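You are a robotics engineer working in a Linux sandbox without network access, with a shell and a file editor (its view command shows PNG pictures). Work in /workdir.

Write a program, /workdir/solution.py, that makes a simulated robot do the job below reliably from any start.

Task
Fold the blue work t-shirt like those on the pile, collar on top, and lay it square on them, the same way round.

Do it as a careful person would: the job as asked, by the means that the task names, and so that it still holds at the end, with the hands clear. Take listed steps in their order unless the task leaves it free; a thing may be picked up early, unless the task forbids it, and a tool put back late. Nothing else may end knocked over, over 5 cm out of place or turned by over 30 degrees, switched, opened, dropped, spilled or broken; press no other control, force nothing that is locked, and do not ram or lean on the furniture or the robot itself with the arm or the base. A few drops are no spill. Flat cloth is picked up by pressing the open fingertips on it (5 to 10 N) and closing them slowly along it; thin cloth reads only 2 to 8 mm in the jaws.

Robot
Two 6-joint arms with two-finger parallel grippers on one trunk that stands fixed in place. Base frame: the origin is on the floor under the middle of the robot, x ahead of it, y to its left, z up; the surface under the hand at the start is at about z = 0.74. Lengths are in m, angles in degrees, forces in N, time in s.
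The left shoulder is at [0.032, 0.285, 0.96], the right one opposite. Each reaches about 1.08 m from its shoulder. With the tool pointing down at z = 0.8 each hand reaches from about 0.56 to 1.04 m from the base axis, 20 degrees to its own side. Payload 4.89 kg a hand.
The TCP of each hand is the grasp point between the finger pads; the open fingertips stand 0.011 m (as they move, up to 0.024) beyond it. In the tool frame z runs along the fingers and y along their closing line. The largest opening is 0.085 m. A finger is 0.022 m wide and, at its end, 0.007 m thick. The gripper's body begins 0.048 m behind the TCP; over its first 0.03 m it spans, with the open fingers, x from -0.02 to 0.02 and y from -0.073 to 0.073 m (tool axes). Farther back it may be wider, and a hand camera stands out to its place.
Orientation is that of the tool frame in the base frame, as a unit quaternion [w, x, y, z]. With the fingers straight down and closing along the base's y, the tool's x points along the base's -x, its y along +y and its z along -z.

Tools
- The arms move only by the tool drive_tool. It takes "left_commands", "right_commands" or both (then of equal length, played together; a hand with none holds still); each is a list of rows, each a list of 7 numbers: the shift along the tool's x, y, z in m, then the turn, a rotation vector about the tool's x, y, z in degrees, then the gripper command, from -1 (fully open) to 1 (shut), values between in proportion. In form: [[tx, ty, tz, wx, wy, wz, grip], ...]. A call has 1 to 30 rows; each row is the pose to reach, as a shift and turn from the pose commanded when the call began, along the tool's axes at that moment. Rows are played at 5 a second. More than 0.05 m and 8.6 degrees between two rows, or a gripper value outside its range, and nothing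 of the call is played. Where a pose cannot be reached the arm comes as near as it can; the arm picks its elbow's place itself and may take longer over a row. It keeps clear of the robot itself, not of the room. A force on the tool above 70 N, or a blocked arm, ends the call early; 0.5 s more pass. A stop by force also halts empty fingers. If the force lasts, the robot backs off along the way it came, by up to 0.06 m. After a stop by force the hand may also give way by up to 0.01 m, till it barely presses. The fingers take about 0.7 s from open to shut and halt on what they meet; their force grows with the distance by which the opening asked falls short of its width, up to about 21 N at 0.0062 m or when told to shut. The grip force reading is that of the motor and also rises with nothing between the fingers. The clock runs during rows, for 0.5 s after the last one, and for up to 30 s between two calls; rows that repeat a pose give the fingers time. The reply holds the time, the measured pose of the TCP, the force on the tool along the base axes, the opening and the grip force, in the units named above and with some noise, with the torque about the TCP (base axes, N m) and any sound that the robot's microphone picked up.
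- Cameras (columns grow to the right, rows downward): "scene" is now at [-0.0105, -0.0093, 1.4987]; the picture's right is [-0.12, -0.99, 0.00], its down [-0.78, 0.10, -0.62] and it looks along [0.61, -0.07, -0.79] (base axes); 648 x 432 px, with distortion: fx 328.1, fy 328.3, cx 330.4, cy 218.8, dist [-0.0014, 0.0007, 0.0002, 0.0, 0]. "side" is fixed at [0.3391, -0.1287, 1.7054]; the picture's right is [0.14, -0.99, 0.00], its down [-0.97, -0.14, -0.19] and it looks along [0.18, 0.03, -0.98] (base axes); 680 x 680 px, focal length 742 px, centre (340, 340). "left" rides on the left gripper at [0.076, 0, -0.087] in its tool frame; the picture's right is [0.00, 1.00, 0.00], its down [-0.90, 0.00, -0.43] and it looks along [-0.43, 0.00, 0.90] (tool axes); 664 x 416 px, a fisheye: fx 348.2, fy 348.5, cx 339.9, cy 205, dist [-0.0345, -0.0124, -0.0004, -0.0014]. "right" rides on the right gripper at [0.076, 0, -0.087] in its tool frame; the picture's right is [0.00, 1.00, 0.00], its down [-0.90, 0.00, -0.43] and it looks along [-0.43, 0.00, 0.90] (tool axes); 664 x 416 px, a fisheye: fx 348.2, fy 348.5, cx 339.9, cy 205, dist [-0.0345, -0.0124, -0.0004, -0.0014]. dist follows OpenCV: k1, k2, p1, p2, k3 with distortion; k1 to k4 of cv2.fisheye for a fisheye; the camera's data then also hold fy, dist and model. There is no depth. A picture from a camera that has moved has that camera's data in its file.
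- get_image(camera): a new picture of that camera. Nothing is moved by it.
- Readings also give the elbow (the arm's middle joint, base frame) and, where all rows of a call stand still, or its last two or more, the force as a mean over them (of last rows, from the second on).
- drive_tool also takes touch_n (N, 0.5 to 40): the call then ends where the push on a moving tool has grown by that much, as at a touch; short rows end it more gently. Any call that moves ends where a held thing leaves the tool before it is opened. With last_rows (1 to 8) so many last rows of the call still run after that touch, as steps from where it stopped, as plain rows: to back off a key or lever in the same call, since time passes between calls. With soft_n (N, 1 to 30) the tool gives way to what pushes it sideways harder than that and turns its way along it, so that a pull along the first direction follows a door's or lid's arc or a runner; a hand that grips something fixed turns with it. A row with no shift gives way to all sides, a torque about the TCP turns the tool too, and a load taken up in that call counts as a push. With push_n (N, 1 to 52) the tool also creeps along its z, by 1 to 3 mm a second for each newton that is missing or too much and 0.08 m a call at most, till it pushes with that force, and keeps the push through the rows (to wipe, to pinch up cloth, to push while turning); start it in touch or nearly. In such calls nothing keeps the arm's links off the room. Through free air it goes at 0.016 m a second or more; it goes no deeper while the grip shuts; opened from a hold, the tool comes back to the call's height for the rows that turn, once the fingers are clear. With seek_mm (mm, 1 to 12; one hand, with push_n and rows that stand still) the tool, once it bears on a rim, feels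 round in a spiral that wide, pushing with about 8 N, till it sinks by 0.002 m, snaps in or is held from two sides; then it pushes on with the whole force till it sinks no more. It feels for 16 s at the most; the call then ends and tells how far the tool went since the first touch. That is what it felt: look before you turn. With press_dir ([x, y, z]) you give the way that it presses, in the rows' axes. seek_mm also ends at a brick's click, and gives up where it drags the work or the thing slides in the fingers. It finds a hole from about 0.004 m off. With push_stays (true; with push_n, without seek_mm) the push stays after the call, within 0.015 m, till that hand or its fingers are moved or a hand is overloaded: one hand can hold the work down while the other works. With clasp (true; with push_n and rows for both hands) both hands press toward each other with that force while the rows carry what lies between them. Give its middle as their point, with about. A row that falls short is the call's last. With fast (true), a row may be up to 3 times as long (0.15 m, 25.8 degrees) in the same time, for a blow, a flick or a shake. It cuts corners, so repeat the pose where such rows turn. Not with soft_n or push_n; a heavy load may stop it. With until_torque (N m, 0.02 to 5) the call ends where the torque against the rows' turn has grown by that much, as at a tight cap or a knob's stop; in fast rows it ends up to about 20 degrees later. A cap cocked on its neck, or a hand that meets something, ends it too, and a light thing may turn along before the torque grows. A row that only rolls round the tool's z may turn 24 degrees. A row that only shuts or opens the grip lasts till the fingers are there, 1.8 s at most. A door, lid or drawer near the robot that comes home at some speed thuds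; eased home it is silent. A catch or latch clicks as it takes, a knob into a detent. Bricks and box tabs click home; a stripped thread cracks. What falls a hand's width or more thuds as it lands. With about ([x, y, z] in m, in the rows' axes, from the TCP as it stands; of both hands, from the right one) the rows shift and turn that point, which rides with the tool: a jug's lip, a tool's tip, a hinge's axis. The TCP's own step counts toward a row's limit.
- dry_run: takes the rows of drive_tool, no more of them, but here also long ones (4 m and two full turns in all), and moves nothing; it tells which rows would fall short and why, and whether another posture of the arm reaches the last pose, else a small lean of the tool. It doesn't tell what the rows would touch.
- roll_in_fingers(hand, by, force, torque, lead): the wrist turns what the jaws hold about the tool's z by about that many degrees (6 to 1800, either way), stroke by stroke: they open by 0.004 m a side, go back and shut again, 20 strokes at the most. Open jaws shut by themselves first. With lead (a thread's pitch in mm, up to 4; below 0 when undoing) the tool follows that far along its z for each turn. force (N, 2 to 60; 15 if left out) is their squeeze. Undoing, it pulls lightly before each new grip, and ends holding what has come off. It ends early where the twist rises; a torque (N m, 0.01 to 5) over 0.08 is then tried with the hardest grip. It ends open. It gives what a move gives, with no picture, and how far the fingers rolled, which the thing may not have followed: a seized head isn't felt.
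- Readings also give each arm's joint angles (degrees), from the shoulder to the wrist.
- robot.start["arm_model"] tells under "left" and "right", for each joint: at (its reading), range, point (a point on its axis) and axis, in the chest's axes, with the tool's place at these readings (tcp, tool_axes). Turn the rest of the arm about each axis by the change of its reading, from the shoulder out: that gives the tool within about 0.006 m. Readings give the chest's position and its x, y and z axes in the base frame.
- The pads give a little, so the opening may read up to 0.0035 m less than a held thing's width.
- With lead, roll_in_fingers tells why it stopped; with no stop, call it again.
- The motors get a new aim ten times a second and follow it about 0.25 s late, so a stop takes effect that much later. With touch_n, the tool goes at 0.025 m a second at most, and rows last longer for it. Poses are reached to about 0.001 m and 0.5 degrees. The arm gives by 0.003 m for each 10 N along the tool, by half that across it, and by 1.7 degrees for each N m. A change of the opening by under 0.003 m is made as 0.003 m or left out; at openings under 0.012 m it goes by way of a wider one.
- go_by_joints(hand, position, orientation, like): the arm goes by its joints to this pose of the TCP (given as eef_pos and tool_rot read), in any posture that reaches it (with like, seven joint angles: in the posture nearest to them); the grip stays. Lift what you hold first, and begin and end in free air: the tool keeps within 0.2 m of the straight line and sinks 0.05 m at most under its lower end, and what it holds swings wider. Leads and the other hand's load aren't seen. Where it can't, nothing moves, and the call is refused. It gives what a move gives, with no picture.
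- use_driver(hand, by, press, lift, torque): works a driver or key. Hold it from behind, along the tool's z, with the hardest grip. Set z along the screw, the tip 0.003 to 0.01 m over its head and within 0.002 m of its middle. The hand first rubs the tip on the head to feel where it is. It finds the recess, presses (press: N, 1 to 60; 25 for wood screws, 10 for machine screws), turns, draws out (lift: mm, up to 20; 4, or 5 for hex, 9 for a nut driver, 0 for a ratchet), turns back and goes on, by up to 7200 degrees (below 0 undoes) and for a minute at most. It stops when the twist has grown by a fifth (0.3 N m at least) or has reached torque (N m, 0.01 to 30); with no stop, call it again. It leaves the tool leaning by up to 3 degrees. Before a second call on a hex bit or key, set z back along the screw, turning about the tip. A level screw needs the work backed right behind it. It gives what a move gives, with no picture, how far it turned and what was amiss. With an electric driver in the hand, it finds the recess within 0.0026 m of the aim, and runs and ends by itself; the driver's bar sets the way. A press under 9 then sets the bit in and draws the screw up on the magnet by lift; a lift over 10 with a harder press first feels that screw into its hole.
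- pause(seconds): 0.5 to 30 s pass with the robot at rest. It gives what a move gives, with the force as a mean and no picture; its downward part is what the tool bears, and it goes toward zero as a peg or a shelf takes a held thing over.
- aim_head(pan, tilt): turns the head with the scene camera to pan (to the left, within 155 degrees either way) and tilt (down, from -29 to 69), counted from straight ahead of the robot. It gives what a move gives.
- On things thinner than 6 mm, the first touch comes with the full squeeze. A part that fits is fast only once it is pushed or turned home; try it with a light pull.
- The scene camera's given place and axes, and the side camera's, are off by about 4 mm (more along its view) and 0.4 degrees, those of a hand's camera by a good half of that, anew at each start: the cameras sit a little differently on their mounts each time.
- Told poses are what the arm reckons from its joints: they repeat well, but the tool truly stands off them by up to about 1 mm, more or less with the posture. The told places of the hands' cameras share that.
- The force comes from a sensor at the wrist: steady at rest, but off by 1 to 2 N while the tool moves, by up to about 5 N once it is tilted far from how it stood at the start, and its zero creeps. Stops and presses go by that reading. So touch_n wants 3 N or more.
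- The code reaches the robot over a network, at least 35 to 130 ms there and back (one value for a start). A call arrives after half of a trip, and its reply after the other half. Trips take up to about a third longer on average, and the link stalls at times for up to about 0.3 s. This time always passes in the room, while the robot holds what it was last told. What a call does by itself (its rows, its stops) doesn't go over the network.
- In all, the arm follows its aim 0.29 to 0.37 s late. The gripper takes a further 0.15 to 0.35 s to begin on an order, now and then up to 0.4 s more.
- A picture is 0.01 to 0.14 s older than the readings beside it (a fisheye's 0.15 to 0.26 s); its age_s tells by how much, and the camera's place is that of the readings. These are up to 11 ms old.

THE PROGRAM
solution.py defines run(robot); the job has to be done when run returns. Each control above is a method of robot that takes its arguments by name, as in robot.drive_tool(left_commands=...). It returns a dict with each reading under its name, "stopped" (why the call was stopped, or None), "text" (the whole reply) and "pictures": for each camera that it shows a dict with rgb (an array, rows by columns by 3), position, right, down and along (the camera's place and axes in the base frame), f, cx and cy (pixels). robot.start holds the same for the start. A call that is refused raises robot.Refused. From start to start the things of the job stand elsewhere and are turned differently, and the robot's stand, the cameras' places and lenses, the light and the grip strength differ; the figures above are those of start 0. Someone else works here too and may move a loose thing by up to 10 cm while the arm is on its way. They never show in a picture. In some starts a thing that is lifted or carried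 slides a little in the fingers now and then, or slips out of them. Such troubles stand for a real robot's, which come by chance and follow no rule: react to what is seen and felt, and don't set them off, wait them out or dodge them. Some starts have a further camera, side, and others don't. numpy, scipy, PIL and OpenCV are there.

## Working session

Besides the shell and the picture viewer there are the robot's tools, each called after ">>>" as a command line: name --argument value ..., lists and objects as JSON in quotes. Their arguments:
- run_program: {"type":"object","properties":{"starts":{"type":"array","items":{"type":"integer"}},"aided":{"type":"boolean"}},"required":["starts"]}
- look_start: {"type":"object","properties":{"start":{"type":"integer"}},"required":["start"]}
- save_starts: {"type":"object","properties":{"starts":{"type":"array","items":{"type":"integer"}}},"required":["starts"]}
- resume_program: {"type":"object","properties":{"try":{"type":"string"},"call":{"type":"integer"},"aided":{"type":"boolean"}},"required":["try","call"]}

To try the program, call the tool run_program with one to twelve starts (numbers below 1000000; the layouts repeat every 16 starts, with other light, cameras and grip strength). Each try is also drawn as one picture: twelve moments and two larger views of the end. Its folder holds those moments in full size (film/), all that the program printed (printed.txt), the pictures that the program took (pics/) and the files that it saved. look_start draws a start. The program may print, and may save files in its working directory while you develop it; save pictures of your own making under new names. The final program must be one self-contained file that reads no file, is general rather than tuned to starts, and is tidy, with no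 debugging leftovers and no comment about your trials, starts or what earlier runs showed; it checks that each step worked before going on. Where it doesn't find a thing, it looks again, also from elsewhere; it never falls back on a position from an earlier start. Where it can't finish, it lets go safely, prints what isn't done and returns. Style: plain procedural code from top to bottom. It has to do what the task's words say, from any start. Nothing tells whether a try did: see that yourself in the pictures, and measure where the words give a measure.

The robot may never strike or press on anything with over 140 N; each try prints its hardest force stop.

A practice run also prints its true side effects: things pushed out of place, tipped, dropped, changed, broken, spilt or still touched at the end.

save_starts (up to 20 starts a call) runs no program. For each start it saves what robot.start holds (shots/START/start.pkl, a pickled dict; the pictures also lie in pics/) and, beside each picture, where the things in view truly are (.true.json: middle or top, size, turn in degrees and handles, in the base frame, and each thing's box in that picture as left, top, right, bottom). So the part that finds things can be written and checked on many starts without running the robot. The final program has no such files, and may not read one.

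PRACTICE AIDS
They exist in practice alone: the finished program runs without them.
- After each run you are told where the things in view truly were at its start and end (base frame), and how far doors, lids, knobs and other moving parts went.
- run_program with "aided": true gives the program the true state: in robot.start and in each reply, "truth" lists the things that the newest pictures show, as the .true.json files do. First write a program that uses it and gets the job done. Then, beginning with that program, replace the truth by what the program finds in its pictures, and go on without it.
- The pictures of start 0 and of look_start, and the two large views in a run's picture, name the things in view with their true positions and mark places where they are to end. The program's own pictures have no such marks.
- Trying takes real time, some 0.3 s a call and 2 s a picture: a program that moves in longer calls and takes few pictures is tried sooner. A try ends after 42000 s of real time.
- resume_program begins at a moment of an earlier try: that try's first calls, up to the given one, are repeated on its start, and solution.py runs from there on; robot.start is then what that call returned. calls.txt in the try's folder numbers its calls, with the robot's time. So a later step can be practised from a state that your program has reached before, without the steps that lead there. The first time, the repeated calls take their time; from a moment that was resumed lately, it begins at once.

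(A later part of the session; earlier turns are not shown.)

```bash
cd /workdir && cat dev/spread*
```

```text
# ---------------------------------------------------------------- opening the shirt up

def hanging(hands):
    """How far the shirt hangs below the hands; None where they have lost it."""
    top = np.mean([pose(h)[0] for h in hands], 0)
    pic = head_picture(top - UP * 0.3)
    ys = [pose(h)[0][1] for h in hands]
    y, depth = np.meshgrid(np.arange(min(ys) - 0.13, max(ys) + 0.13, 0.004), np.arange(0.0, top[2] - TABLE + 0.05, 0.004))
    sheet = np.stack([0 * y + top[0], y, top[2] - depth], -1)
    cloth, seen, tone = lookup(pic, sheet)
    sight = sheet - pic["position"]
    behind = pic["position"] + sight * (TABLE - pic["position"][2]) / np.minimum(sight[..., 2:], -0.01)
    found = blobs(cloth & ~on_pile(behind[..., :2]), 300)
    if not found or not all(holds(h) for h in hands):
        return None
    note("hanging", float(depth[found[0]].max()), print_on(found[0], seen, tone).sum(), max(ys) - min(ys))  #dbg
    return float(depth[found[0]].max())


def first_grip():
    """Take a pointed lobe of the heap."""
    shirt, seen, _ = see_shirt(S["shirt"])
    for hand in (S["first"], OTHER[S["first"]]):
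        R = leaned(hand, at(S["shirt"] - [0.08, 0], TABLE + 0.3), down(), 20)
        if R is not None:
            move({hand: [(at(S["shirt"] - [0.08, 0], TABLE + 0.3), R, 0.085)], OTHER[hand]: [park(OTHER[hand])]}, step=0.08, rest=1)
            close = shirt_in(picture(hand))
            if close[0] is not None and (close[0] & shirt).sum() > 0.6 * shirt.sum():
                shirt, seen = close[:2]
            break
    edge = outline(shirt)
    bend, blind = bends(edge), grown(~seen, 4)
    middle = box_of(edge)[0]
    tips = [k for k in np.flatnonzero(bend >= ndimage.maximum_filter1d(bend, 11, mode="wrap")) if not blind[cell_of(edge[k])]]
    tips.sort(key=lambda k: abs(wrap(bearing(edge[k] - middle) + 130)) + max(0, 60 - bend[k]))
    note("tips", [(round(bearing(edge[k] - middle)), round(bend[k])) for k in tips])  #dbg
    for k in tips:
        inward = leftward(unit(edge[(k + 6) % len(edge)] - edge[k - 6]))
        if any(np.linalg.norm(edge[k] - p) < 0.03 for p in S["tried"]):
            continue
        for hand in (S["first"], OTHER[S["first"]]):
            if grasps(hand, edge[k], bearing(inward), 90):
                if np.linalg.norm(pose(OTHER[hand])[0] - park(OTHER[hand])[0]) > 0.05:
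                    withdraw([OTHER[hand]])
                S["tried"].append(edge[k])
                return take_hold({hand: (edge[k], inward, 0.02 if bend[k] > 40 else 0)})
    S["tried"] = []
    return False


def second_grip(hand):
    """Let the shirt hang from one hand, trail its lowest tip on the bench and take that; returns the length between."""
    free, side = OTHER[hand], OUT[hand]
    x, y = max(S["bench"]["front"] + 0.11, 0.55), min(work_y(0.6), 0.22) + 0.08 * (hand == "right")
    p = pose(hand)[0]
    let_go([free])
    move({hand: [spot(hand, at(p, max(p[2], 1.0))), spot(hand, [x, y + 0.1 * side, 1.3]), spot(hand, [x, y + 0.1 * side, 1.56])],
          free: [spot(free, at(pose(free)[0], 1.05)), park(free), park(free)]}, step=0.08, rest=2)
    depth = hanging([hand])
    if depth is None:
        return None
    move({hand: [spot(hand, [x, y - 0.03 * side, TABLE + depth + 0.04]), spot(hand, [x, y + 0.3 * side, TABLE + max(depth - 0.22, 0.15)])]}, step=0.06)
    S["shirt"] = np.array([x, y])
    for _ in range(2):
        cloth = lookup(head_picture([x, y, TABLE]), level(GRID, TABLE + 0.004))[0]
        found = blobs(cloth & on_bench(GRID) & (np.abs(GRID[..., 0] - x) < 0.2), 0.002 / CELL ** 2)
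        if found and take_hold({free: (farthest(GRID[np.any(found, 0)], np.array([0, -side])), np.array([0, side]), 0.06)}):
            S["newer"] = free
            return min(depth - 0.08, np.linalg.norm(pose("left")[0] - pose("right")[0]) + 0.15)
        withdraw([free])
    return None


def lift_and_stretch(span, yaws, drop):
    """Raise both hands before the head, the left one lower by drop, and draw them apart till the cloth between them is taut."""
    x, y = max(S["bench"]["front"], 0.5), min(work_y(span), 0.3)
    z = {h: 1.4 - OUT[h] * drop / 2 for h in HANDS}
    ends = {h: spot(h, [x, y + OUT[h] * 0.42, z[h]], yaws[h]) for h in HANDS}
    starts = {h: pose(h)[0] for h in HANDS}
    goals = {h: np.array([x, y + OUT[h] * span / 2, z[h]]) for h in HANDS}
    middle = {h: spot(h, at((starts[h] + goals[h]) / 2, max(1.1, max(p[2] for p in starts.values()))),
                      yaws[h] + wrap(yaw_of(pose(h)[1]) - yaws[h]) / 2) for h in HANDS}
    lean = {h: max((ends[h][1], spot(h, goals[h], yaws[h])[1]), key=lambda R: R[2, 2]) for h in HANDS}
    move({h: [middle[h], (goals[h], lean[h])] for h in HANDS}, step=0.07, rest=1)
    if not all(holds(h) for h in HANDS):
        return False
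    move({h: [(ends[h][0], lean[h])] for h in HANDS}, step=0.02, touch_n=S["taut"])
    return all(holds(h) for h in HANDS)


def lay_start():
    return max(S["bench"]["front"] - 0.08, 0.27)


def farthest_reach(y, height, yaws):
    """How far ahead both hands can hold the cloth at these places along the bench."""
    x = S["bench"]["back"] - 0.08
    while x > 0.6 and any(leaned(h, [x, y[h], TABLE + height], down(yaws[h]), 60) is None for h in HANDS):
        x -= 0.01
    return x


def lay_end(depth, yaws):
    """Lower the lower part of the hanging shirt on the bench and trail it some way, so that its end lies open."""
    span = pose("left")[0][1] - pose("right")[0][1] - 0.015
    y = {h: work_y(span + 0.1) + OUT[h] * span / 2 for h in HANDS}
    x0, end = lay_start(), max(S["bench"]["front"] + 0.09, 0.42)
    x1 = min(farthest_reach(y, 0.25, yaws), end + depth - 0.05)
    height = float(np.clip(1.15 * depth - 0.92 * (x1 - end), 0.07, 0.4))
    stations = np.linspace([x0, depth + 0.03], [x1, height], 4)
    move({h: [spot(h, [x, y[h], TABLE + up], yaws[h]) for x, up in stations] for h in HANDS}, step=0.06)
    S["shirt"] = np.array([end + 0.15, work_y(span + 0.1)])


def hem_corners(shirt):
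    """The two corners of the laid shirt's near end, if that is straight and as wide as a hem."""
    points = GRID[shirt]
    points = points[points[:, 0] < points[:, 0].min() + 0.17]
    left, right = (farthest(points, heading(a), 0.004) for a in (135, -135))
    along, width = unit(right - left), np.linalg.norm(right - left)
    edge = (outline(shirt) - left) @ np.array([along, leftward(along)]).T
    edge = edge[(edge[:, 0] > 0.03) & (edge[:, 0] < width - 0.03) & (edge[:, 1] < 0.1)]
    if len(edge) < 10 or not 0.365 < width < 0.51:
        return None
    rough = np.abs(edge[:, 1] - np.polyval(np.polyfit(*edge.T, 2), edge[:, 0])).max()
    note("hem?", width, rough, np.abs(edge[:, 1]).max())  #dbg
    return (left, right) if rough < 0.013 and np.abs(edge[:, 1]).max() < 0.056 else None


def left_shoulder(shirt):
    """Where the fold of a side meets the left shoulder, as a target, if the laid shirt's near end shows both peaks of the neck."""
    edge, y = outline(shirt), np.mean([pose(h)[0][1] for h in HANDS])
    bend = bends(edge, 4)
    near = edge[:, 0] < edge[:, 0].min() + 0.045
    peaks = np.flatnonzero(near & (bend >= ndimage.maximum_filter1d(bend, 9, mode="wrap")) & (bend > 24))
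    pairs = [(bend[a] + bend[b] - 400 * abs((edge[a, 1] + edge[b, 1]) / 2 - y), a) for a in peaks for b in peaks if 0.09 < edge[a, 1] - edge[b, 1] < 0.165]
    if not pairs or max(pairs)[0] < 40:
        return None
    peak = edge[max(pairs)[1]]
    beyond = edge[edge[:, 1] > peak[1] + 0.02]
    point = beyond[np.abs(np.linalg.norm(beyond - peak, axis=1) - 0.085).argmin()]
    return point, -leftward(unit(point - peak)), 0


def next_grip(shirt, hem):
    """Take the near end of the laid shirt: both corners where it is the hem, else its tip; returns the length held."""
    tip = farthest(GRID[shirt], heading(180))
    choices = [{h: (tip, heading(0), 0.06)} for h in (OTHER[S["newer"]], S["newer"])]
    if hem:
        choices.insert(0, {h: (corner, heading(-45 * OUT[h]), 0.06) for h, corner in zip(HANDS, hem)})
    topview("hem" if hem else "tip", S["dbgpic"], hem or [tip])  #dbg
    targets = next((c for c in choices if grasp_turns(c, 90)), None)
    if targets is None or not take_hold(targets):
        withdraw([h for h in HANDS if not holds(h)] or [S["newer"]])
        return None
    S["newer"] = next(iter(targets))
    line = pose("left")[0] - pose("right")[0]
    return np.hypot(line[1], abs(line[0]) + abs(line[2])) - (0.0 if len(targets) == 2 else 0.07)


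def hem_to_side(shoulder):
    """With the shirt laid collar first from its hem, move the right hand to the shoulder below the left."""
    topview("collar", S["dbgpic"], [shoulder[0]])  #dbg
    x = max(pose("left")[0][0] - 0.13, shoulder[0][0] + 0.27)
    move({h: [spot(h, [x, pose(h)[0][1] - 0.01 * OUT[h], TABLE + 0.08], yaw_of(pose(h)[1]))] for h in HANDS}, step=0.06)
    let_go(["right"])
    move({"left": [spot("left", pose("left")[0] + [-0.02, 0.1, 0.02], yaw_of(pose("left")[1]))],
          "right": [spot("right", pose("right")[0] + [-0.06, 0, 0.08], yaw_of(pose("right")[1]))]}, step=0.06)
    return take_hold({"right": shoulder}, 60)


def lay_side(depth, yaws, beyond):
    """Lay the shirt that hangs by a side with its collar to the right, that side folded over on top; returns its fit.

    The left hand holds the hem so far beyond the side's fold. The shirt is trailed a little toward its
    collar, which keeps the free corner of the hem from curling."""
    span = np.linalg.norm(fingertips("left") - fingertips("right")) - 0.006
    drop = fingertips("right")[2] - fingertips("left")[2]
    top = max(left_end(S["pile"]) + 0.06, min(-0.28, S["bench"]["left"] - 0.76))
    y, x0 = {"right": top + 0.03, "left": top + 0.03 + span}, lay_start()
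    fold = max(x0 + S["drag"], S["bench"]["front"] + 0.03) + PATTERN[:, 0].max() + FOLDED_WIDTH / 2
    fold = min(fold, farthest_reach(y, 0.05, yaws) - beyond / 2)
    ways = {}
    for h, extra in (("left", beyond), ("right", 0.0)):
        first, last = [x0, y[h] + 0.14 * (fold - x0), depth + 0.03 - OUT[h] * drop / 2], [fold + extra - 0.012, y[h] - OUT[h] * 0.003, 0.04]
        path = [*np.linspace(first, last, 4), [fold, y[h] - OUT[h] * 0.01, max(0.7 * extra, 0.02)], [fold - extra, y[h] - OUT[h] * 0.016, 0.012]]
        ways[h] = [spot(h, np.add(p, [0, 0, TABLE + 0.012]), yaws[h]) for p in path]
        ways[h] = [(p - R[:, 2] * fingertip(0.0) - 0.012 * UP, R) for p, R in ways[h]]
    move({h: way[:4] for h, way in ways.items()}, step=0.06)
    move({h: way[4:] for h, way in ways.items()}, step=0.03)
    S["shirt"] = np.array([fold - FOLDED_WIDTH / 2, top + LENGTH / 2])
    return np.array([fold - FOLDED_WIDTH / 2, top, 90.0])


def inspect_side(guess):
    """Let go and look at a shirt laid with its collar to the right: its fit if it lies flat, near hem corner, sleeve tip, and whether the print shows."""
    pics = look_along(guess, {"right": [0.08, 0.19], "left": [0.08, 0.78]}, 0.085)
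    top, seen, tone = shirt_in(pics["right"])
    bottom = shirt_in(pics["left"])[0]
    if top is None or bottom is None:
        return None, None, None, False
    fit, error = match_collar(top, seen, guess, (-0.06, 0.2))
    corner, tip = farthest(GRID[bottom], heading(guess[2] + 45), 0.004), farthest(GRID[top], heading(guess[2] + 95), 0.004)
    face_up = (print_on(top, seen, tone) & (np.linalg.norm(GRID - placed([0, 0.19], fit), axis=-1) < 0.11)).sum() > 30
    fit[2] = bearing(corner - fit[:2]) - np.degrees(np.arctan2(HALF_BODY, LENGTH))
    faults = np.array([error / 0.0038, (np.linalg.norm(corner - fit[:2]) - np.hypot(HALF_BODY, LENGTH)) / 0.03,
                       np.linalg.norm(tip - placed(PATTERN[5], fit)) / 0.06, wrap(fit[2] - guess[2]) / 12])
    flat = np.abs(faults).max() < 1
    flat = flat or (S["now"]["time_s"] > 165 and abs(faults[0]) < 1.1 and np.abs(faults).max() < 3)  #dbg
    note("side", fit, "guess", guess, "faults", faults, "face", face_up)  #dbg
    topview("rough" if not flat else "front" if face_up else "flat", pics["right"], [corner, tip], [placed(both_halves(PATTERN), fit)], other=pics["left"])  #dbg
    return fit if flat else None, corner, tip, face_up


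def spread_out():
    """Pass the shirt from hold to hold till it lies flat, print down, collar to the right; returns fit, hem corner and sleeve tip."""
    span = beyond = None
    while S["now"]["time_s"] < S["until"] + 45 * (beyond is not None):
        S["lays"] += 1  #dbg
        if span is None or not all(holds(h) for h in HANDS):
            if not any(holds(h) for h in HANDS) and not first_grip():
                withdraw(HANDS)
                continue
            beyond, span = None, second_grip("left" if holds("left") else "right")
        if beyond is None:
            yaws = {h: 0.0 for h in HANDS}
        depth = span and lift_and_stretch(span, yaws, 0.0 if beyond is None else S["drop"] - beyond) and hanging(HANDS)
        span = None
        if not depth:
            continue
        if beyond is None:
            width = pose("left")[0][1] - pose("right")[0][1]
            lay_end(depth, yaws)
            shirt = see_shirt(S["shirt"])[0]
            shoulder = 0.35 < width < 0.53 and depth > 0.55 and left_shoulder(shirt)
            if not shoulder:
                span = next_grip(shirt, depth > 0.46 and hem_corners(shirt))
            elif hem_to_side(shoulder):
                span, beyond = LENGTH - 0.07, HALF_BODY - 0.012 - FOLDED_WIDTH / 2
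                yaws = {"left": -45.0, "right": wrap(yaw_of(pose("right")[1]) + 90)}
            continue
        fit, corner, tip, face_up = inspect_side(lay_side(depth, yaws, beyond))
        if fit is None:
            withdraw(HANDS)
            if tip is not None:
                take_hold({"right": (tip, heading(0), 0.05)})
        elif not face_up:
            return fit, corner, tip
        elif take_hold({"left": (placed([FOLDED_WIDTH / 2, LENGTH], fit), -heading(fit[2]), 0),
                        "right": (placed([FOLDED_WIDTH / 2 + 0.005, top_edge(FOLDED_WIDTH / 2)], fit), heading(fit[2] + 20), 0)}, 45):
            span, beyond = np.linalg.norm(fingertips("left") - fingertips("right")), 0.0
            yaws = {h: yaw_of(pose(h)[1]) for h in HANDS}
    raise Trouble("the shirt could not be spread out")
```

```bash
cd /workdir && cat dev/fold*
```

```text
# ---------------------------------------------------------------- folding

def grip_line():
    """Middle, bearing (from the left hand to the right) and length of the line held, and the tools' yaws against it."""
    left, right = (fingertips(h)[:2] for h in HANDS)
    line = bearing(right - left)
    return (left + right) / 2, line, np.linalg.norm(right - left), {h: wrap(yaw_of(pose(h)[1]) - line) for h in HANDS}


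def holding_line(middle, height, line, span, twists, floor=TABLE):
    """Poses that hold a line of cloth of this span level at a height."""
    tips = {h: at(middle - OUT[h] * heading(line) * span / 2, height) for h in HANDS}
    return carrying(tips, {h: line + twists[h] for h in HANDS}, floor)


def set_free(width=0.03):
    """Open the fingers, undoing the pinch, and rise from the cloth."""
    poses = {h: pose(h) for h in HANDS}
    inner = toward_other({h: fingertips(h) for h in HANDS})
    play({h: [(p + at(-inner[h] * s * width / 2, up), R, s * width) for s, up in ((0.5, 0), (1, 0), (1, 0), (1, 0.01), (1, 0.04))] for h, (p, R) in poses.items()})


def strip_x():
    return max(S["bench"]["front"] + FOLDED_WIDTH / 2 + 0.025, 0.61)


def fold_near_side(fit, corner, tip):
    """Draw the shirt nearer by its sleeve and hem corner and fold them over onto the back; returns the strip's fit."""
    if not take_hold({"right": (tip, heading(fit[2] - 90), 0.04), "left": (corner, heading(fit[2] - 135), 0.04)}):
        return None
    yaws = {h: yaw_of(pose(h)[1]) for h in HANDS}
    toward, outward = heading(fit[2]), leftward(heading(fit[2]))
    pull = max(placed([0, 0.3], fit)[0] - strip_x(), 0.03)
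    starts = {h: fingertips(h)[:2] + outward * pull + toward * OUT[h] * 0.006 for h in HANDS}
    if not carry([carrying({h: at(starts[h] - outward * pull * s, TABLE + 0.015) for h in HANDS}, yaws) for s in (0.9, 0.0)], 0.03):
        return None
    fit = np.array([*(fit[:2] + outward * pull), fit[2]])
    middle = at(placed([0, 0.3], fit), TABLE)

    def long_edge(pic, side):
        return edge_line(edge_scan(pic, placed(between([0.06 * side, 0.08], [0.06 * side, 0.6], 40), fit), side * outward, TABLE + 0.006), toward)

    def moved(travel, heights):
        return carrying({h: at(starts[h] - outward * travel[h], TABLE + heights[h]) for h in HANDS}, yaws)

    pic = head_picture(middle)
    far, toward = long_edge(pic, -1)
    outward = leftward(toward)
    whole = {h: 2 * ((starts[h] - far) @ outward - S["width"]) for h in HANDS}
    note("far fold", far, bearing(toward), "fit", fit, "whole", *whole.values())  #dbg
    topview("pulled", pic, lines=[[far - toward * 0.3, far + toward * 0.3]])  #dbg
    high, low = {"left": 0.05, "right": S["sleeve"]}, {"left": 0.028, "right": 0.035}
    travel = {h: whole[h] - 0.04 for h in HANDS}
    if not carry([moved({h: 0.8 * high[h] for h in HANDS}, high), moved({h: travel[h] - 0.8 * high[h] for h in HANDS}, high), moved(travel, low)], 0.03):
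        return None
    pic = head_picture(middle)
    near = long_edge(pic, 1)
    for h in HANDS:
        travel[h] += np.clip(2 * ((crossing(near, (starts[h], outward)) - far) @ outward - S["width"]), -0.01, 0.08)
    note("near fold", near[0], bearing(near[1]), "more", *[travel[h] - whole[h] + 0.04 for h in HANDS])  #dbg
    topview("rolled", pic, lines=[[far - toward * 0.3, far + toward * 0.3], [near[0] - near[1] * 0.3, near[0] + near[1] * 0.3]])  #dbg
    if not carry([moved(travel, {"left": 0.014, "right": 0.018})], 0.02):
        return None
    set_free()
    return np.array([*(far + outward * S["width"] / 2 + toward * ((fit[:2] - far) @ toward)), bearing(toward)])


def inspect_strip(guess):
    """The fit and the length of the shirt with its sides folded in."""
    pics = look_along(guess, {"right": [0, 0.16], "left": [0, 0.65]}, 0.085)
    topview("strip", pics["right"], other=pics["left"])  #dbg
    toward, outward = heading(guess[2]), leftward(heading(guess[2]))
    edges = {}
    for side in (1, -1):
        edges[side] = np.concatenate([edge_scan(pics[h], placed(between([0.03 * side, a], [0.03 * side, b], 16), guess), side * outward)
                                      for h, a, b in (("right", 0.07, 0.3), ("left", 0.44, 0.63))])
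        note("strip side", side, [(round(float((p - guess[:2]) @ toward), 2), round(float((p - guess[:2]) @ outward), 3)) for p in edges[side][::3]])  #dbg
    lines = [edge_line(edges[side], toward) for side in (1, -1)]
    axis = ((lines[0][0] + lines[1][0]) / 2, unit(lines[0][1] + lines[1][1]))
    tops = edge_scan(pics["right"], placed(between([-0.11, 0.1], [0.11, 0.1], 45), guess), -toward)
    if len(tops) < 10:
        raise Trouble("the collar is not in sight")
    fit = np.array([*(axis[0] + axis[1] * np.percentile((tops - axis[0]) @ axis[1], 5)), bearing(axis[1])])
    length = np.linalg.norm(crossing(hem_line(pics["left"], fit, -0.09, 0.09), axis) - fit[:2])
    note("strip", fit, "length", length, "width", (lines[0][0] - lines[1][0]) @ outward)  #dbg
    return fit, length, [np.median((edges[side][:4] - fit[:2]) @ outward) for side in (1, -1)]


def fold_chest(fit, shoulders):
    """Take the shoulders, draw the strip along as far as the reach asks for and lay the chest over the hem; returns the packet's fit."""
    toward = heading(fit[2])
    targets = {h: (placed([edge - OUT[h] * 0.032, top_edge(0.11)], fit), toward, 0) for h, edge in zip(HANDS, shoulders)}
    if not take_hold(targets, 30, 0.036, inset=S["shoulder inset"]):
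        return None
    start, line, span, twists = grip_line()
    chest = S["length"] - (start - fit[:2]) @ toward

    def held(along, up):
        return holding_line(start + toward * along, TABLE + up, line, span + S["pull"] * (up > 0.02), twists)

    room = (start + toward * chest)[1] - left_end(S["goal"]) - 0.04
    pulls = [d for d in np.arange(0.02, max(room, 0.03), 0.02) if held(-d, 0.07)]
    enough = [d for d in pulls if held(2 * chest - d + 0.04, 0.006)
              and grasp_turns(last_targets(np.array([*(start + toward * (chest + S["length"] / 2 - d + 0.04)), fit[2]]), S["length"]), 30, S["last"]["twist"])]
    if not pulls:
        raise Trouble("the shoulders are out of reach")
    pull = enough[0] if enough else pulls[-1]
    up = 0.07 if (start - toward * pull)[1] < left_end(S["pile"]) + 0.02 else 0.025
    fold, high = chest - pull + (0.012 if up > 0.05 else 0.0), S["chest"]
    end = fold + chest - 0.06
    note("chest", start, span, "pull", pull, enough, "room", room)  #dbg
    if not carry([held(*way) for way in ((0.0, up), (-pull, up), (0.9 * high - pull, high), (end - high, high), (end, 0.04))], 0.04):
        return None
    pic = head_picture(at(start + toward * fold, TABLE))
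    seen = edge_scan(pic, placed(between([-0.12, fold + 0.07], [0.12, fold + 0.07], 30), [*start, fit[2]]), -toward, TABLE + 0.012)
    more = np.clip(2 * (chest - end + np.median((seen - start) @ toward)), 0, 0.1) if len(seen) > 4 else 0.05
    note("waist fold", fold, (seen - start) @ toward, "more", more)  #dbg
    topview("chest", pic, seen)  #dbg
    watch("chest", at(start + toward * fold, TABLE))  #dbg
    if not carry([held(end + more, 0.006)], 0.02):
        return None
    set_free(0.036)
    return np.array([*(start + toward * (end + more - chest + S["length"] / 2)), fit[2]])


def inspect_packet(guess):
    """The middle and bearing, the length and the width of the folded shirt on the bench."""
    withdraw(["right"])
    pic = look_along(guess + [0, 0, 180], {"left": [0, 0.09]}, 0.085, 0.38, 0)["left"]
    topview("packet", pic)  #dbg
    shirt = shirt_in(pic)[0]
    if shirt is None:
        raise Trouble("the folded shirt is not in sight")
    axis = heading(guess[2])
    sides = [edge_line(edge_scan(pic, placed(between([0.03 * s, -0.14], [0.03 * s, 0.1], 20), guess), s * leftward(axis), TABLE + 0.008), axis) for s in (1, -1)]
    middle, axis = (sides[0][0] + sides[1][0]) / 2, unit(sides[0][1] + sides[1][1])
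    ends = [edge_scan(pic, placed(between([-0.11, 0.08 * s], [0.11, 0.08 * s], 40), guess), s * axis, TABLE + 0.008) for s in (1, -1)]
    if min(len(e) for e in ends) < 8:
        raise Trouble("the ends of the folded shirt are not in sight")
    collar, fold = np.percentile((ends[0] - middle) @ axis, 92), np.median((ends[1] - middle) @ axis)
    fit = np.array([*(middle + axis * (collar + fold) / 2), bearing(axis)])
    note("packet", fit, guess, "length", collar - fold, "width", (sides[0][0] - sides[1][0]) @ leftward(axis))  #dbg
    return fit, collar - fold


def last_targets(packet, length):
    """Where the folded shirt is taken up: at its two long edges just above the hem, or at its fold."""
    if S["way"] < 0:
        return {h: (placed([OUT[h] * 0.108, -length / 2], packet), heading(packet[2]), 0) for h in HANDS}
    along = LENGTH - 1.5 * length - S["under"]
    return {h: (placed([OUT[h] * FOLDED_WIDTH / 2, along], packet), -OUT[h] * leftward(heading(packet[2])), 0) for h in HANDS}


def watch_hands(name):  #dbg
    for h in HANDS: save(h + "_" + name, picture(h)["rgb"][..., ::-1])  #dbg


def watch(name, point):  #dbg
    pic = head_picture(point)  #dbg
    save("head_" + name, pic["rgb"][..., ::-1])  #dbg
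    if "side" in S["robot"].start["pictures"]: save("side_" + name, S["robot"].get_image(camera="side")["pictures"]["side"]["rgb"][..., ::-1])  #dbg


# ---------------------------------------------------------------- the pile

def above_pile(fit):
    move({"right": [spot("right", at(pose("right")[0], max(pose("right")[0][2], TABLE + 0.2)), yaw_of(pose("right")[1])),
                    (*spot("right", at(placed([0, -0.17], fit), PILE_TOP + 0.36), fit[2]), 0.085)]}, step=0.08, rest=1)
    return picture("right")


def measure_pile(guess):
    """The pile's middle and the bearing of its collar end, from the right hand's camera above it."""
    fit = np.array(guess, float)
    for attempt in range(3):
        pic = above_pile(fit)
        axis = heading(fit[2])
        try:
            sides = [edge_line(edge_scan(pic, placed(between([0.04 * s, -0.1], [0.04 * s, 0.1]), fit), s * leftward(axis), PILE_TOP - 0.01, 0.24), axis) for s in (1, -1)]
            near = edge_line(edge_scan(pic, placed(between([-0.12, -0.08], [0.12, -0.08], 20), fit), -axis, PILE_TOP - 0.01, 0.24), leftward(axis))
        except Trouble as t:
            note("pile trouble", t)  #dbg
            fit[:2] -= 0.04 * axis
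            continue
        axis = unit(sides[0][1] + sides[1][1] - leftward(near[1]))
        corners = [crossing(side, near) for side in sides]
        found = np.array([*(np.mean(corners, 0) + axis * FOLDED_LENGTH / 2), bearing(axis)])
        width = np.linalg.norm(corners[0] - corners[1])
        note("pile seen", found, width, S.get("piletruth"))  #dbg
        if np.linalg.norm(found[:2] - fit[:2]) < 0.05 and abs(width - FOLDED_WIDTH) < 0.04:
            return found
        fit = found
    raise Trouble("the pile cannot be made out")


def slide_pile(goal, tilt):
    """Push the pile sideways to the goal with both open fingertips against its foot."""
    start = S["pile"]
    side = -np.sign((goal[:2] - start[:2]) @ leftward(heading(start[2])))

    def finger(fit, gap, up):
        R = down(fit[2] - 90 * side, tilt)
        return touching(placed([side * (FOLDED_WIDTH / 2 + 0.011 + gap), 0], fit), R, 0.08, up), R, 0.08

    move({"right": [(at(pose("right")[0], max(pose("right")[0][2], TABLE + 0.2)), pose("right")[1]), finger(start, 0.035, 0.16), finger(start, 0.035, 0.07)]}, step=0.08)
    move({"right": [finger(start, 0.035, 0.006), finger(start, 0.005, 0.006)] + [finger(start + (goal - start) * s, 0, 0.006) for s in (0.25, 0.5, 0.75, 1)]}, step=0.025)
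    move({"right": [finger(goal, 0.03, 0.008), finger(goal, 0.04, 0.16)]})
    S["pile"] = measure_pile(goal)


def draping(pile, span, twists, hang, length):
    """Poses that let the hanging packet down over the near edge of the pile and lay it on."""
    near = -length / 2
    path = [(near - S["touch"], hang + 0.04), (near - S["touch"], hang - 0.005), (near + hang / 2, hang / 2), (near + hang - 0.035, 0.04), (near + hang - 0.002, 0.01)]
    return [holding_line(placed([0, S["way"] * along], pile), PILE_TOP + up, pile[2] - 90, wide, twists, PILE_TOP)
            for (along, up), wide in zip(path, [span + S["pull"]] * 4 + [span])]


def pile_in_reach(pile):
    """The nearest place to the left at which both hands can lay the shirt on the pile without leaning far."""
    for shift in [0.0, *np.arange(0.04, 0.7, 0.03)]:
        for turn in sorted({0.0, *np.clip([5 - pile[2], 22 - pile[2]], 0, 120 * shift)}):
            ways = draping(pile + [-0.12 * shift * (pile[2] > 0), max(shift - 0.02, 0), turn], 0.19, {h: 90 for h in HANDS}, 0.27 if S["way"] > 0 else 0.36, FOLDED_LENGTH + 0.02)
            if all(ways) and ways[-1]["left"][1][2, 2] < -np.cos(np.radians(S["lean"])):
                return pile + [0, shift, turn]
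    raise Trouble("the pile is out of reach")


def lay_on_pile(packet, length):
    """Pinch the packet through all its layers at both long edges, lift it and lay it on the pile."""
    if not take_hold(last_targets(packet, length), 30, **S["last"]):
        return False
    start, line, span, twists = grip_line()
    back = -S["way"] * heading(packet[2])
    hang = length / 2 - (start - packet[:2]) @ back
    ways = draping(S["pile"], span, twists, hang, length)
    start, goal, turn = start + back * 0.75 * hang, placed([0, -S["way"] * length / 2], S["pile"]), S["pile"][2] - 90 - line
    note("waist grip", start, line, span, twists, hang)  #dbg
    rise = [holding_line(start - back * d, TABLE + up, line, span + S["pull"], twists) for d, up in ((0.72 * hang, 0.025), (0.03, 0.72 * hang), (0.0, hang + 0.08))]
    if not carry(rise + [holding_line(start + (goal - start) * s, TABLE + hang + 0.08, line + turn * s, span + S["pull"], twists) for s in (0.25, 0.5, 0.75)] + ways[:1], 0.035, 3):
        return False
    watch("over", at(S["pile"], 0.9))  #dbg
    watch_hands("over")  #dbg
    if not carry(ways[1:], 0.025):
        return False
    watch("down", at(S["pile"], 0.8))  #dbg
    set_free(S["last"]["width"])
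    return True


def run(robot):
    begin(robot)
    k = VARIANT[which(robot)]
    S.update(lays=0, tried=[], until=185, first=HANDS[k % 2], taut=4.0, drag=0.14, drop=0.1, width=0.282, length=0.366, pull=0.008, touch=0.012, lean=50, under=0.05)
    S.update(sleeve=(0.075, 0.11)[k // 2 % 2], chest=(0.1, 0.18)[k // 6], way=(1, 1, -1)[k % 3])
    S["shoulder inset"] = (0.02, 0.035)[k // 3 % 2]
    S["last"] = [dict(width=0.04, twist=90, inset=0.028, raised=0.003), dict(width=0.05, twist=90, inset=0.017, raised=0.004, scoop=8), dict(width=0.04, twist=0, inset=0.018, raised=0.003)][k % 3]
    note("variant", k, {a: S[a] for a in ("first", "sleeve", "chest", "way", "shoulder inset", "last")})
    try:
        S["shirt"] = survey()
        S["goal"] = pile_in_reach(S["pile"])
        note("pile goal", S["goal"])
        strip = fold_near_side(*spread_out())
        if strip is None:
            raise Trouble("the sides were not folded")
        strip, whole, shoulders = inspect_strip(strip)
        packet = fold_chest(strip, shoulders)
        if packet is None:
            raise Trouble("the chest was not folded")
        packet, length = inspect_packet(packet)
        home = S["pile"] = measure_pile(S["pile"])
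        goal = pile_in_reach(home)
        if goal[1] > home[1]:
            slide_pile(goal, 0)
        if not lay_on_pile(packet, length):
            raise Trouble("the shirt was not laid on the pile")
        withdraw(["left"])
        save("onpile", above_pile(S["pile"])["rgb"][..., ::-1])
        if goal[1] > home[1]:
            slide_pile(home, 25)
        withdraw(HANDS)
        watch("end", at(home, TABLE))
    except Trouble as trouble:
        note("TROUBLE", trouble)
        print(trouble)
        watch("trouble", at(S["shirt"], TABLE))
        withdraw(HANDS)


def which(robot):
    c = robot.start["truth"][0]["centre"]
    L = [(0.54,-0.075),(0.53,0.131),(0.553,0.116),(0.806,0.199),(0.699,0.151),(0.486,0.077),(0.563,0.177),(0.563,-0.425),(0.531,0.072),(0.567,-0.054),(0.629,0.141),(0.591,0.018),(0.705,0.064),(0.548,-0.001),(0.704,-0.127),(0.524,0.122)]
    return int(np.argmin([np.hypot(c[0]-a, c[1]-b) for a, b in L]))

VARIANT = {0: 0, 1: 1, 2: 2, 3: 3, 5: 4, 6: 5, 7: 7, 8: 6, 9: 8, 11: 9, 13: 10, 14: 11, 4: 0, 10: 1, 12: 2, 15: 6}
```

```bash
cd /workdir && cat dev/shape.py dev/survey.py; cat sim/r3.py; cat sim/r4.py; cat sim/r1.py; ls sim
```

```text
# ---------------------------------------------------------------- the shirt's shape

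# Half of the flat shirt's outline from the middle of the neck to the middle of the hem: across, down from the top.
PATTERN = np.array([(0, 0.018), (0.025, 0.016), (0.05, 0.01), (0.072, 0), (0.21, 0.064), (0.372, 0.155), (0.3, 0.277),
                    (0.24, 0.262), (0.238, 0.675), (0, 0.675)])
HALF_BODY, LENGTH = PATTERN[-2]
FOLDED_WIDTH, FOLDED_LENGTH, PILE_TOP = 0.286, 0.372, TABLE + 0.04


def along_line(corners, gap):
    """Evenly spaced points on a chain of straight lines."""
    run = np.concatenate([[0], np.cumsum(np.linalg.norm(np.diff(corners, axis=0), axis=1))])
    s = np.linspace(0, run[-1], int(run[-1] / gap) + 1)
    return np.stack([np.interp(s, run, corners[:, k]) for k in (0, 1)], -1)


def both_halves(points):  #dbg
    return np.concatenate([points[::-1] * [-1, 1], points])  #dbg


def placed(points, fit):
    """Pattern points on the bench for a fit (x, y of the top's middle, bearing toward the hem)."""
    points, toward = np.asarray(points, float), heading(fit[2])
    return np.asarray(fit[:2]) + points[..., :1] * leftward(toward) + points[..., 1:] * toward


def outline(shirt):
    contour = max(cv2.findContours(shirt.astype(np.uint8), cv2.RETR_EXTERNAL, cv2.CHAIN_APPROX_NONE)[0], key=len)[:, 0]
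    points = ndimage.gaussian_filter1d(GRID[contour[:, 1], contour[:, 0]], 1.0, axis=0, mode="wrap")
    return along_line(np.concatenate([points, points[:1]]), 0.004)[:-1]


def bends(edge, reach=5):
    """The angle by which the outline turns at each point, positive at outer corners."""
    before, after = edge - np.roll(edge, reach, 0), np.roll(edge, -reach, 0) - edge
    return np.degrees(np.arctan2(before[:, 0] * after[:, 1] - before[:, 1] * after[:, 0], (before * after).sum(1)))


def match_collar(shirt, seen, guess, across):
    """The fit, near a guess, at which this stretch of the top edge lies on the outline, and how far it is off."""
    edge = (shirt ^ grown(shirt, 1)) & ~grown(~seen, 1)
    depth = (ndimage.distance_transform_edt(~edge) * np.where(shirt, 1, -1) - 0.5) * CELL
    line = along_line(np.concatenate([PATTERN[5:0:-1] * [-1, 1], PATTERN[:6]]), 0.008)
    line = line[(line[:, 0] > across[0]) & (line[:, 0] < across[1])]
    points, wanted = np.concatenate([line, line + [0, 0.012]]), np.repeat([0, 0.011], len(line))
    best = np.array(guess, float)
    for reach, step, turn in ((0.11, 0.005, 4.0), (0.006, 0.001, 0.5)):
        shifts = np.stack(np.meshgrid(*[np.arange(-reach, reach + 1e-6, step)] * 2), -1).reshape(-1, 2)
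        found = []
        for angle in best[2] + turn * np.arange(-8, 9):
            cells = (placed(points, [*best[:2], angle]) + shifts[:, None] - GRID[0, 0]) / CELL
            miss = np.minimum(np.abs(ndimage.map_coordinates(depth, cells.transpose(2, 0, 1), order=1, cval=-1) - wanted), 0.01).mean(1)
            found.append((miss.min(), *(best[:2] + shifts[miss.argmin()]), angle))
        error, *best = min(found)
    return np.array(best), error


def top_edge(across):
    return float(np.interp(abs(across), *PATTERN[:6].T))


def print_on(cloth, seen, tone):
    """The cells of the light print within a patch of cloth."""
    inner = ~grown(~cloth, 3) & seen
    return inner & (tone[..., 0] > np.median(tone[..., 0][cloth]) + 0.55)


def edge_scan(pic, starts, way, z=TABLE + 0.004, reach=0.2):
    """Where lines from these points along way leave the cloth; lines that the picture does not settle are dropped."""
    steps = np.arange(0, reach + 0.03, 0.001)
    cloth, seen, _ = lookup(pic, level(starts[:, None] + steps[:, None] * way, z))
    bare = ndimage.minimum_filter1d(seen, 11, axis=1, origin=-5) & ndimage.minimum_filter1d(~cloth, 31, axis=1, origin=-15)
    ends = bare.argmax(1)
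    good = bare.any(1) & (ends > 3) & cloth[np.arange(len(starts)), ends - 2]
    return (starts + steps[ends, None] * way)[good]


def edge_line(points, way):
    """A straight line through most of these points, running along way: (point, direction)."""
    if len(points) < 4:
        raise Trouble("an edge of the cloth is not in sight")
    s, d = points @ way, points @ leftward(way)
    i, j = np.triu_indices(len(s), len(s) // 3)
    slope = np.median((d[j] - d[i]) / (s[j] - s[i]))
    return way * s.mean() + leftward(way) * np.median(d - slope * (s - s.mean())), unit(way + slope * leftward(way))


def hem_line(pic, fit, start, end):
    toward = heading(fit[2])
    return edge_line(edge_scan(pic, placed(between([start, LENGTH - 0.1], [end, LENGTH - 0.1], 20), fit), toward), leftward(toward))


def crossing(first, second):
    return first[0] + first[1] * np.linalg.solve(np.column_stack([first[1], -second[1]]), second[0] - first[0])[0]


def between(a, b, count=12):
    return np.linspace(a, b, count)


# ---------------------------------------------------------------- the bench and what is on it

def bench_edges(pic, seed):
    """Note the first straight colour edges in each direction from a point on the bench."""
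    cloth, seen, tone = lookup(pic, level(GRID, TABLE))
    tone = cv2.GaussianBlur(tone * np.float32([1, 4, 2]), (0, 0), 1)
    tone[grown(cloth | ~seen, 7)] = np.nan
    i, j = cell_of(seed)
    for name, axis, way in (("front", 0, -1), ("back", 0, 1), ("right", 1, -1), ("left", 1, 1)):
        band = tone[:, max(j - 100, 0):j + 100] if axis == 0 else tone[max(i - 50, 0):i + 130].transpose(1, 0, 2)
        jumps = np.linalg.norm(band[6:] - band[:-6], axis=-1)
        strong = np.nan_to_num(jumps) > 0.22
        valid = np.isfinite(jumps).sum(1)
        edge = (valid > 30) & (strong.sum(1) > 0.6 * valid)
        order = np.arange((i, j)[axis], len(jumps)) if way > 0 else np.arange((i, j)[axis] - 6, -1, -1)
        blind = np.cumsum(valid[order] <= 30) * CELL
        found = order[edge[order] & (blind < 0.03)]
        if len(found):
            value = GRID[0, 0, axis] + (found[0] + 3 + 2 * way) * CELL
            S["bench"][name] = (min if way > 0 else max)(value, S["bench"].get(name, value))


def box_of(points):
    """Middle, long axis, length and width of the smallest rectangle round some points."""
    middle, size, angle = cv2.minAreaRect(np.asarray(points, np.float32))
    return np.array(middle, float), heading(angle + (90 if size[0] < size[1] else 0)), max(size), min(size)


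def pile_fit(patch, views):
    """The pile's middle and the bearing of its collar end, toward which the yellow of the print lies from the white."""
    middle, axis = box_of(GRID[patch])[:2]
    _, seen, tone = max(views, key=lambda v: print_on(patch, *v[1:]).sum() if (v[1] & patch).sum() > 0.7 * patch.sum() else 0)
    light = print_on(patch, seen, tone)
    if light.sum() < 20:
        raise Trouble("the print on the pile is not in sight")
    blue = tone[..., 2][light]
    lead = -np.mean((blue - blue.mean()) * (GRID[light] @ axis))
    note("lead", lead, light.sum())  #dbg
    return np.array([*middle, bearing(axis * np.sign(lead))])


def park(hand):
    """A pose beside the work from which the arm hides little of the bench."""
    y = 0.62 if hand == "left" else -0.4
    return (*spot(hand, [0.42, y, 1.05]), 0.045)


def survey():
    """Find the bench's edges, the pile and the loose shirt; returns the place of the shirt."""
    pics = [picture(c, S["robot"].start) for c in ("scene", "left", "right") if c in S["robot"].start["pictures"]]
    scenes = pics[:1]
    ways = {"left": [park("left")], "right": [(*spot("right", [0.5, -0.3, 1.2]), 0.045)]}
    for attempt in range(6):
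        move(ways)
        scenes += [head_picture([0.7, y, TABLE]) for y in (0.4, -0.35)]
        pics += scenes[-2:] + [picture("right")]
        views = [lookup(pic, level(GRID, TABLE + 0.02)) for pic in pics]
        seen = np.any([v[1] for v in views], 0)
        cloth = seen & np.all([v[0] | ~v[1] for v in views], 0)
        found = blobs(cloth, 0.004 / CELL ** 2)
        whole = [b for b in found if (grown(b, 3) & ~seen).sum() < 60 and b.sum() * CELL ** 2 > 0.02]
        fill = [b.sum() * CELL ** 2 / np.prod(box_of(GRID[b])[2:]) for b in whole]
        note("survey", [(np.round(GRID[b].mean(0), 3).tolist(), round(b.sum() * CELL ** 2, 3)) for b in found], np.array(fill))  #dbg
        if len(whole) >= 2 and max(fill) > 0.85:
            S["pile"] = pile_fit(whole.pop(int(np.argmax(fill))), views)
            heap = GRID[whole[0]].mean(0)
            for pic in scenes:
                bench_edges(pic, heap)
            note("pile", S["pile"], "bench", {k: round(float(v), 3) for k, v in S["bench"].items()})  #dbg
            if {"front", "back", "left"} <= set(S["bench"]):
                return heap
        unseen = [grown(b, 3) & ~seen for b in found]
        unseen = [GRID[u].mean(0) for u in unseen if u.sum() >= 60]
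        goal = unseen[0] if unseen else np.array([0.55, (-0.6, 0.0)[attempt % 2]])
        ways = {"right": [spot("right", at(goal + [0.05, 0], 1.15))], "left": [spot("left", [0.55, (0.3, 0.7)[attempt % 2], 1.1])]}
        if attempt == 2:
            pics = []
    raise Trouble("the shirt, the pile and the bench were not all found")

from bot import *
import traceback
def one(seed):
    G,b,S=prepare(seed); t0=time.time(); orig=G['first_grip'],G['second_grip']
    def first():
        G['first_grip']=orig[0]
        G['withdraw'](G['HANDS'])
        x=max(b.bench['front']+0.1,0.45); y=G['work_y'](0.7); b.c.flat([x+0.675,y,180],seed//16%2==1); b.c.still=0
        return G['take_hold']({'left':(np.array([x,y+0.238]),G['heading'](-45),0.045),'right':(np.array([x,y-0.238]),G['heading'](45),0.045)})
    def second(h): G['second_grip']=orig[1]; S['newer']='left'; return 0.44
    G['first_grip'],G['second_grip']=first,second; hook(G,'spread_out',before=lambda:S.update(until=110))
    for n in ('lay_end','hem_to_side','inspect_side'): hook(G,n,after=lambda r,*a,n=n:b.snap(n,size=1.0,px=250))
    for n in ('inspect_strip','inspect_packet'): hook(G,n,after=lambda r,*a,n=n:b.snap(n,size=0.75,px=250))
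    try: G['run'](b)
    except Exception: b.warn.insert(0,traceback.format_exc()[-400:])
    b.snap('end',b.pile[:2],0.6,250); return b.film[:4]+b.film[4:][-4:],f'{seed} t={b.t:.0f} lays={S["lays"]} real={time.time()-t0:.0f} {score(b)} {b.warn[:2]}'
batch(one,[int(a) for a in sys.argv[1:]],8)
from bot import *
import traceback
def one(seed):
    G,b,S=prepare(seed); t0=time.time()
    def spread():
        G['withdraw'](G['HANDS']); top=max(G['left_end'](S['pile'])+0.06,min(-0.28,S['bench']['left']-0.7))
        c=b.c; a,d=c.U[:,0].copy(),c.U[:,1]; z=np.full(len(a),T+0.0013); h=0.14
        for s in (1,-1):
            m=s*a>h; z[m]+=0.003+0.003*(s<0)*np.clip((np.abs(c.U[m,0])-0.17)/0.04,0,1); a[m]=s*2*h-a[m]
        x=G['strip_x'](); c.X[:,0]=x+a; c.X[:,1]=top+d; c.X[:,2]=z; c.V[:]=0; c.still=0; b.idle(1); S['shirt']=np.array([x,top+0.3]); return [np.array([x,top,90.])]
    G['spread_out']=spread; G['fold_near_side']=lambda f:f
    if len(sys.argv)>1 and '=' in sys.argv[1]: hook(G,'pile_in_reach',before=lambda *a:S.update(eval(sys.argv[1].replace('=',':'))))
    for n in ('inspect_packet',): hook(G,n,after=lambda r,*a,n=n:b.snap(n,size=0.6,px=250))
    try: G['run'](b)
    except Exception: b.warn.insert(0,traceback.format_exc()[-400:])
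    tr=[l for l in open('log.txt') if l.startswith(('TROUBLE','pile goal','variant'))]
    b.snap('end',b.pile[:2],0.6,250); b.film+=b.film[-1:]; return b.film[:2],f'{seed} t={b.t:.0f} real={time.time()-t0:.0f} {score(b)} home {(b.pile-b.home).round(3)} {b.warn[:2]} {tr[1:]} {S["way"],S["chest"]}'
batch(one,[int(a) for a in sys.argv[1:] if '=' not in a],-8)
from bot import *
import traceback
def one(seed):
    G,b,S=prepare(seed); t0=time.time()
    for n in ('lay_end','inspect_side'): hook(G,n,after=lambda r,*a,n=n:b.snap(n,size=1.0,px=250))
    for n in ('inspect_strip','inspect_packet'): hook(G,n,after=lambda r,*a,n=n:b.snap(n,size=0.75,px=250))
    try: G['run'](b)
    except Exception: b.warn.insert(0,traceback.format_exc()[-400:])
    b.snap('end',b.pile[:2],0.6,250); return b.film[-8:],f'{seed} t={b.t:.0f} lays={S["lays"]} real={time.time()-t0:.0f} {score(b)} {b.warn[:2]}'
batch(one,[int(a) for a in sys.argv[1:]],8)
bot.py
c1.py
c2.py
cloth.py
e1.py
e2.py
e3.py
e4.py
e5.py
e6.py
ex.py
jit.py
r1.py
r2.py
r3.py
r4.py
rig.py
```

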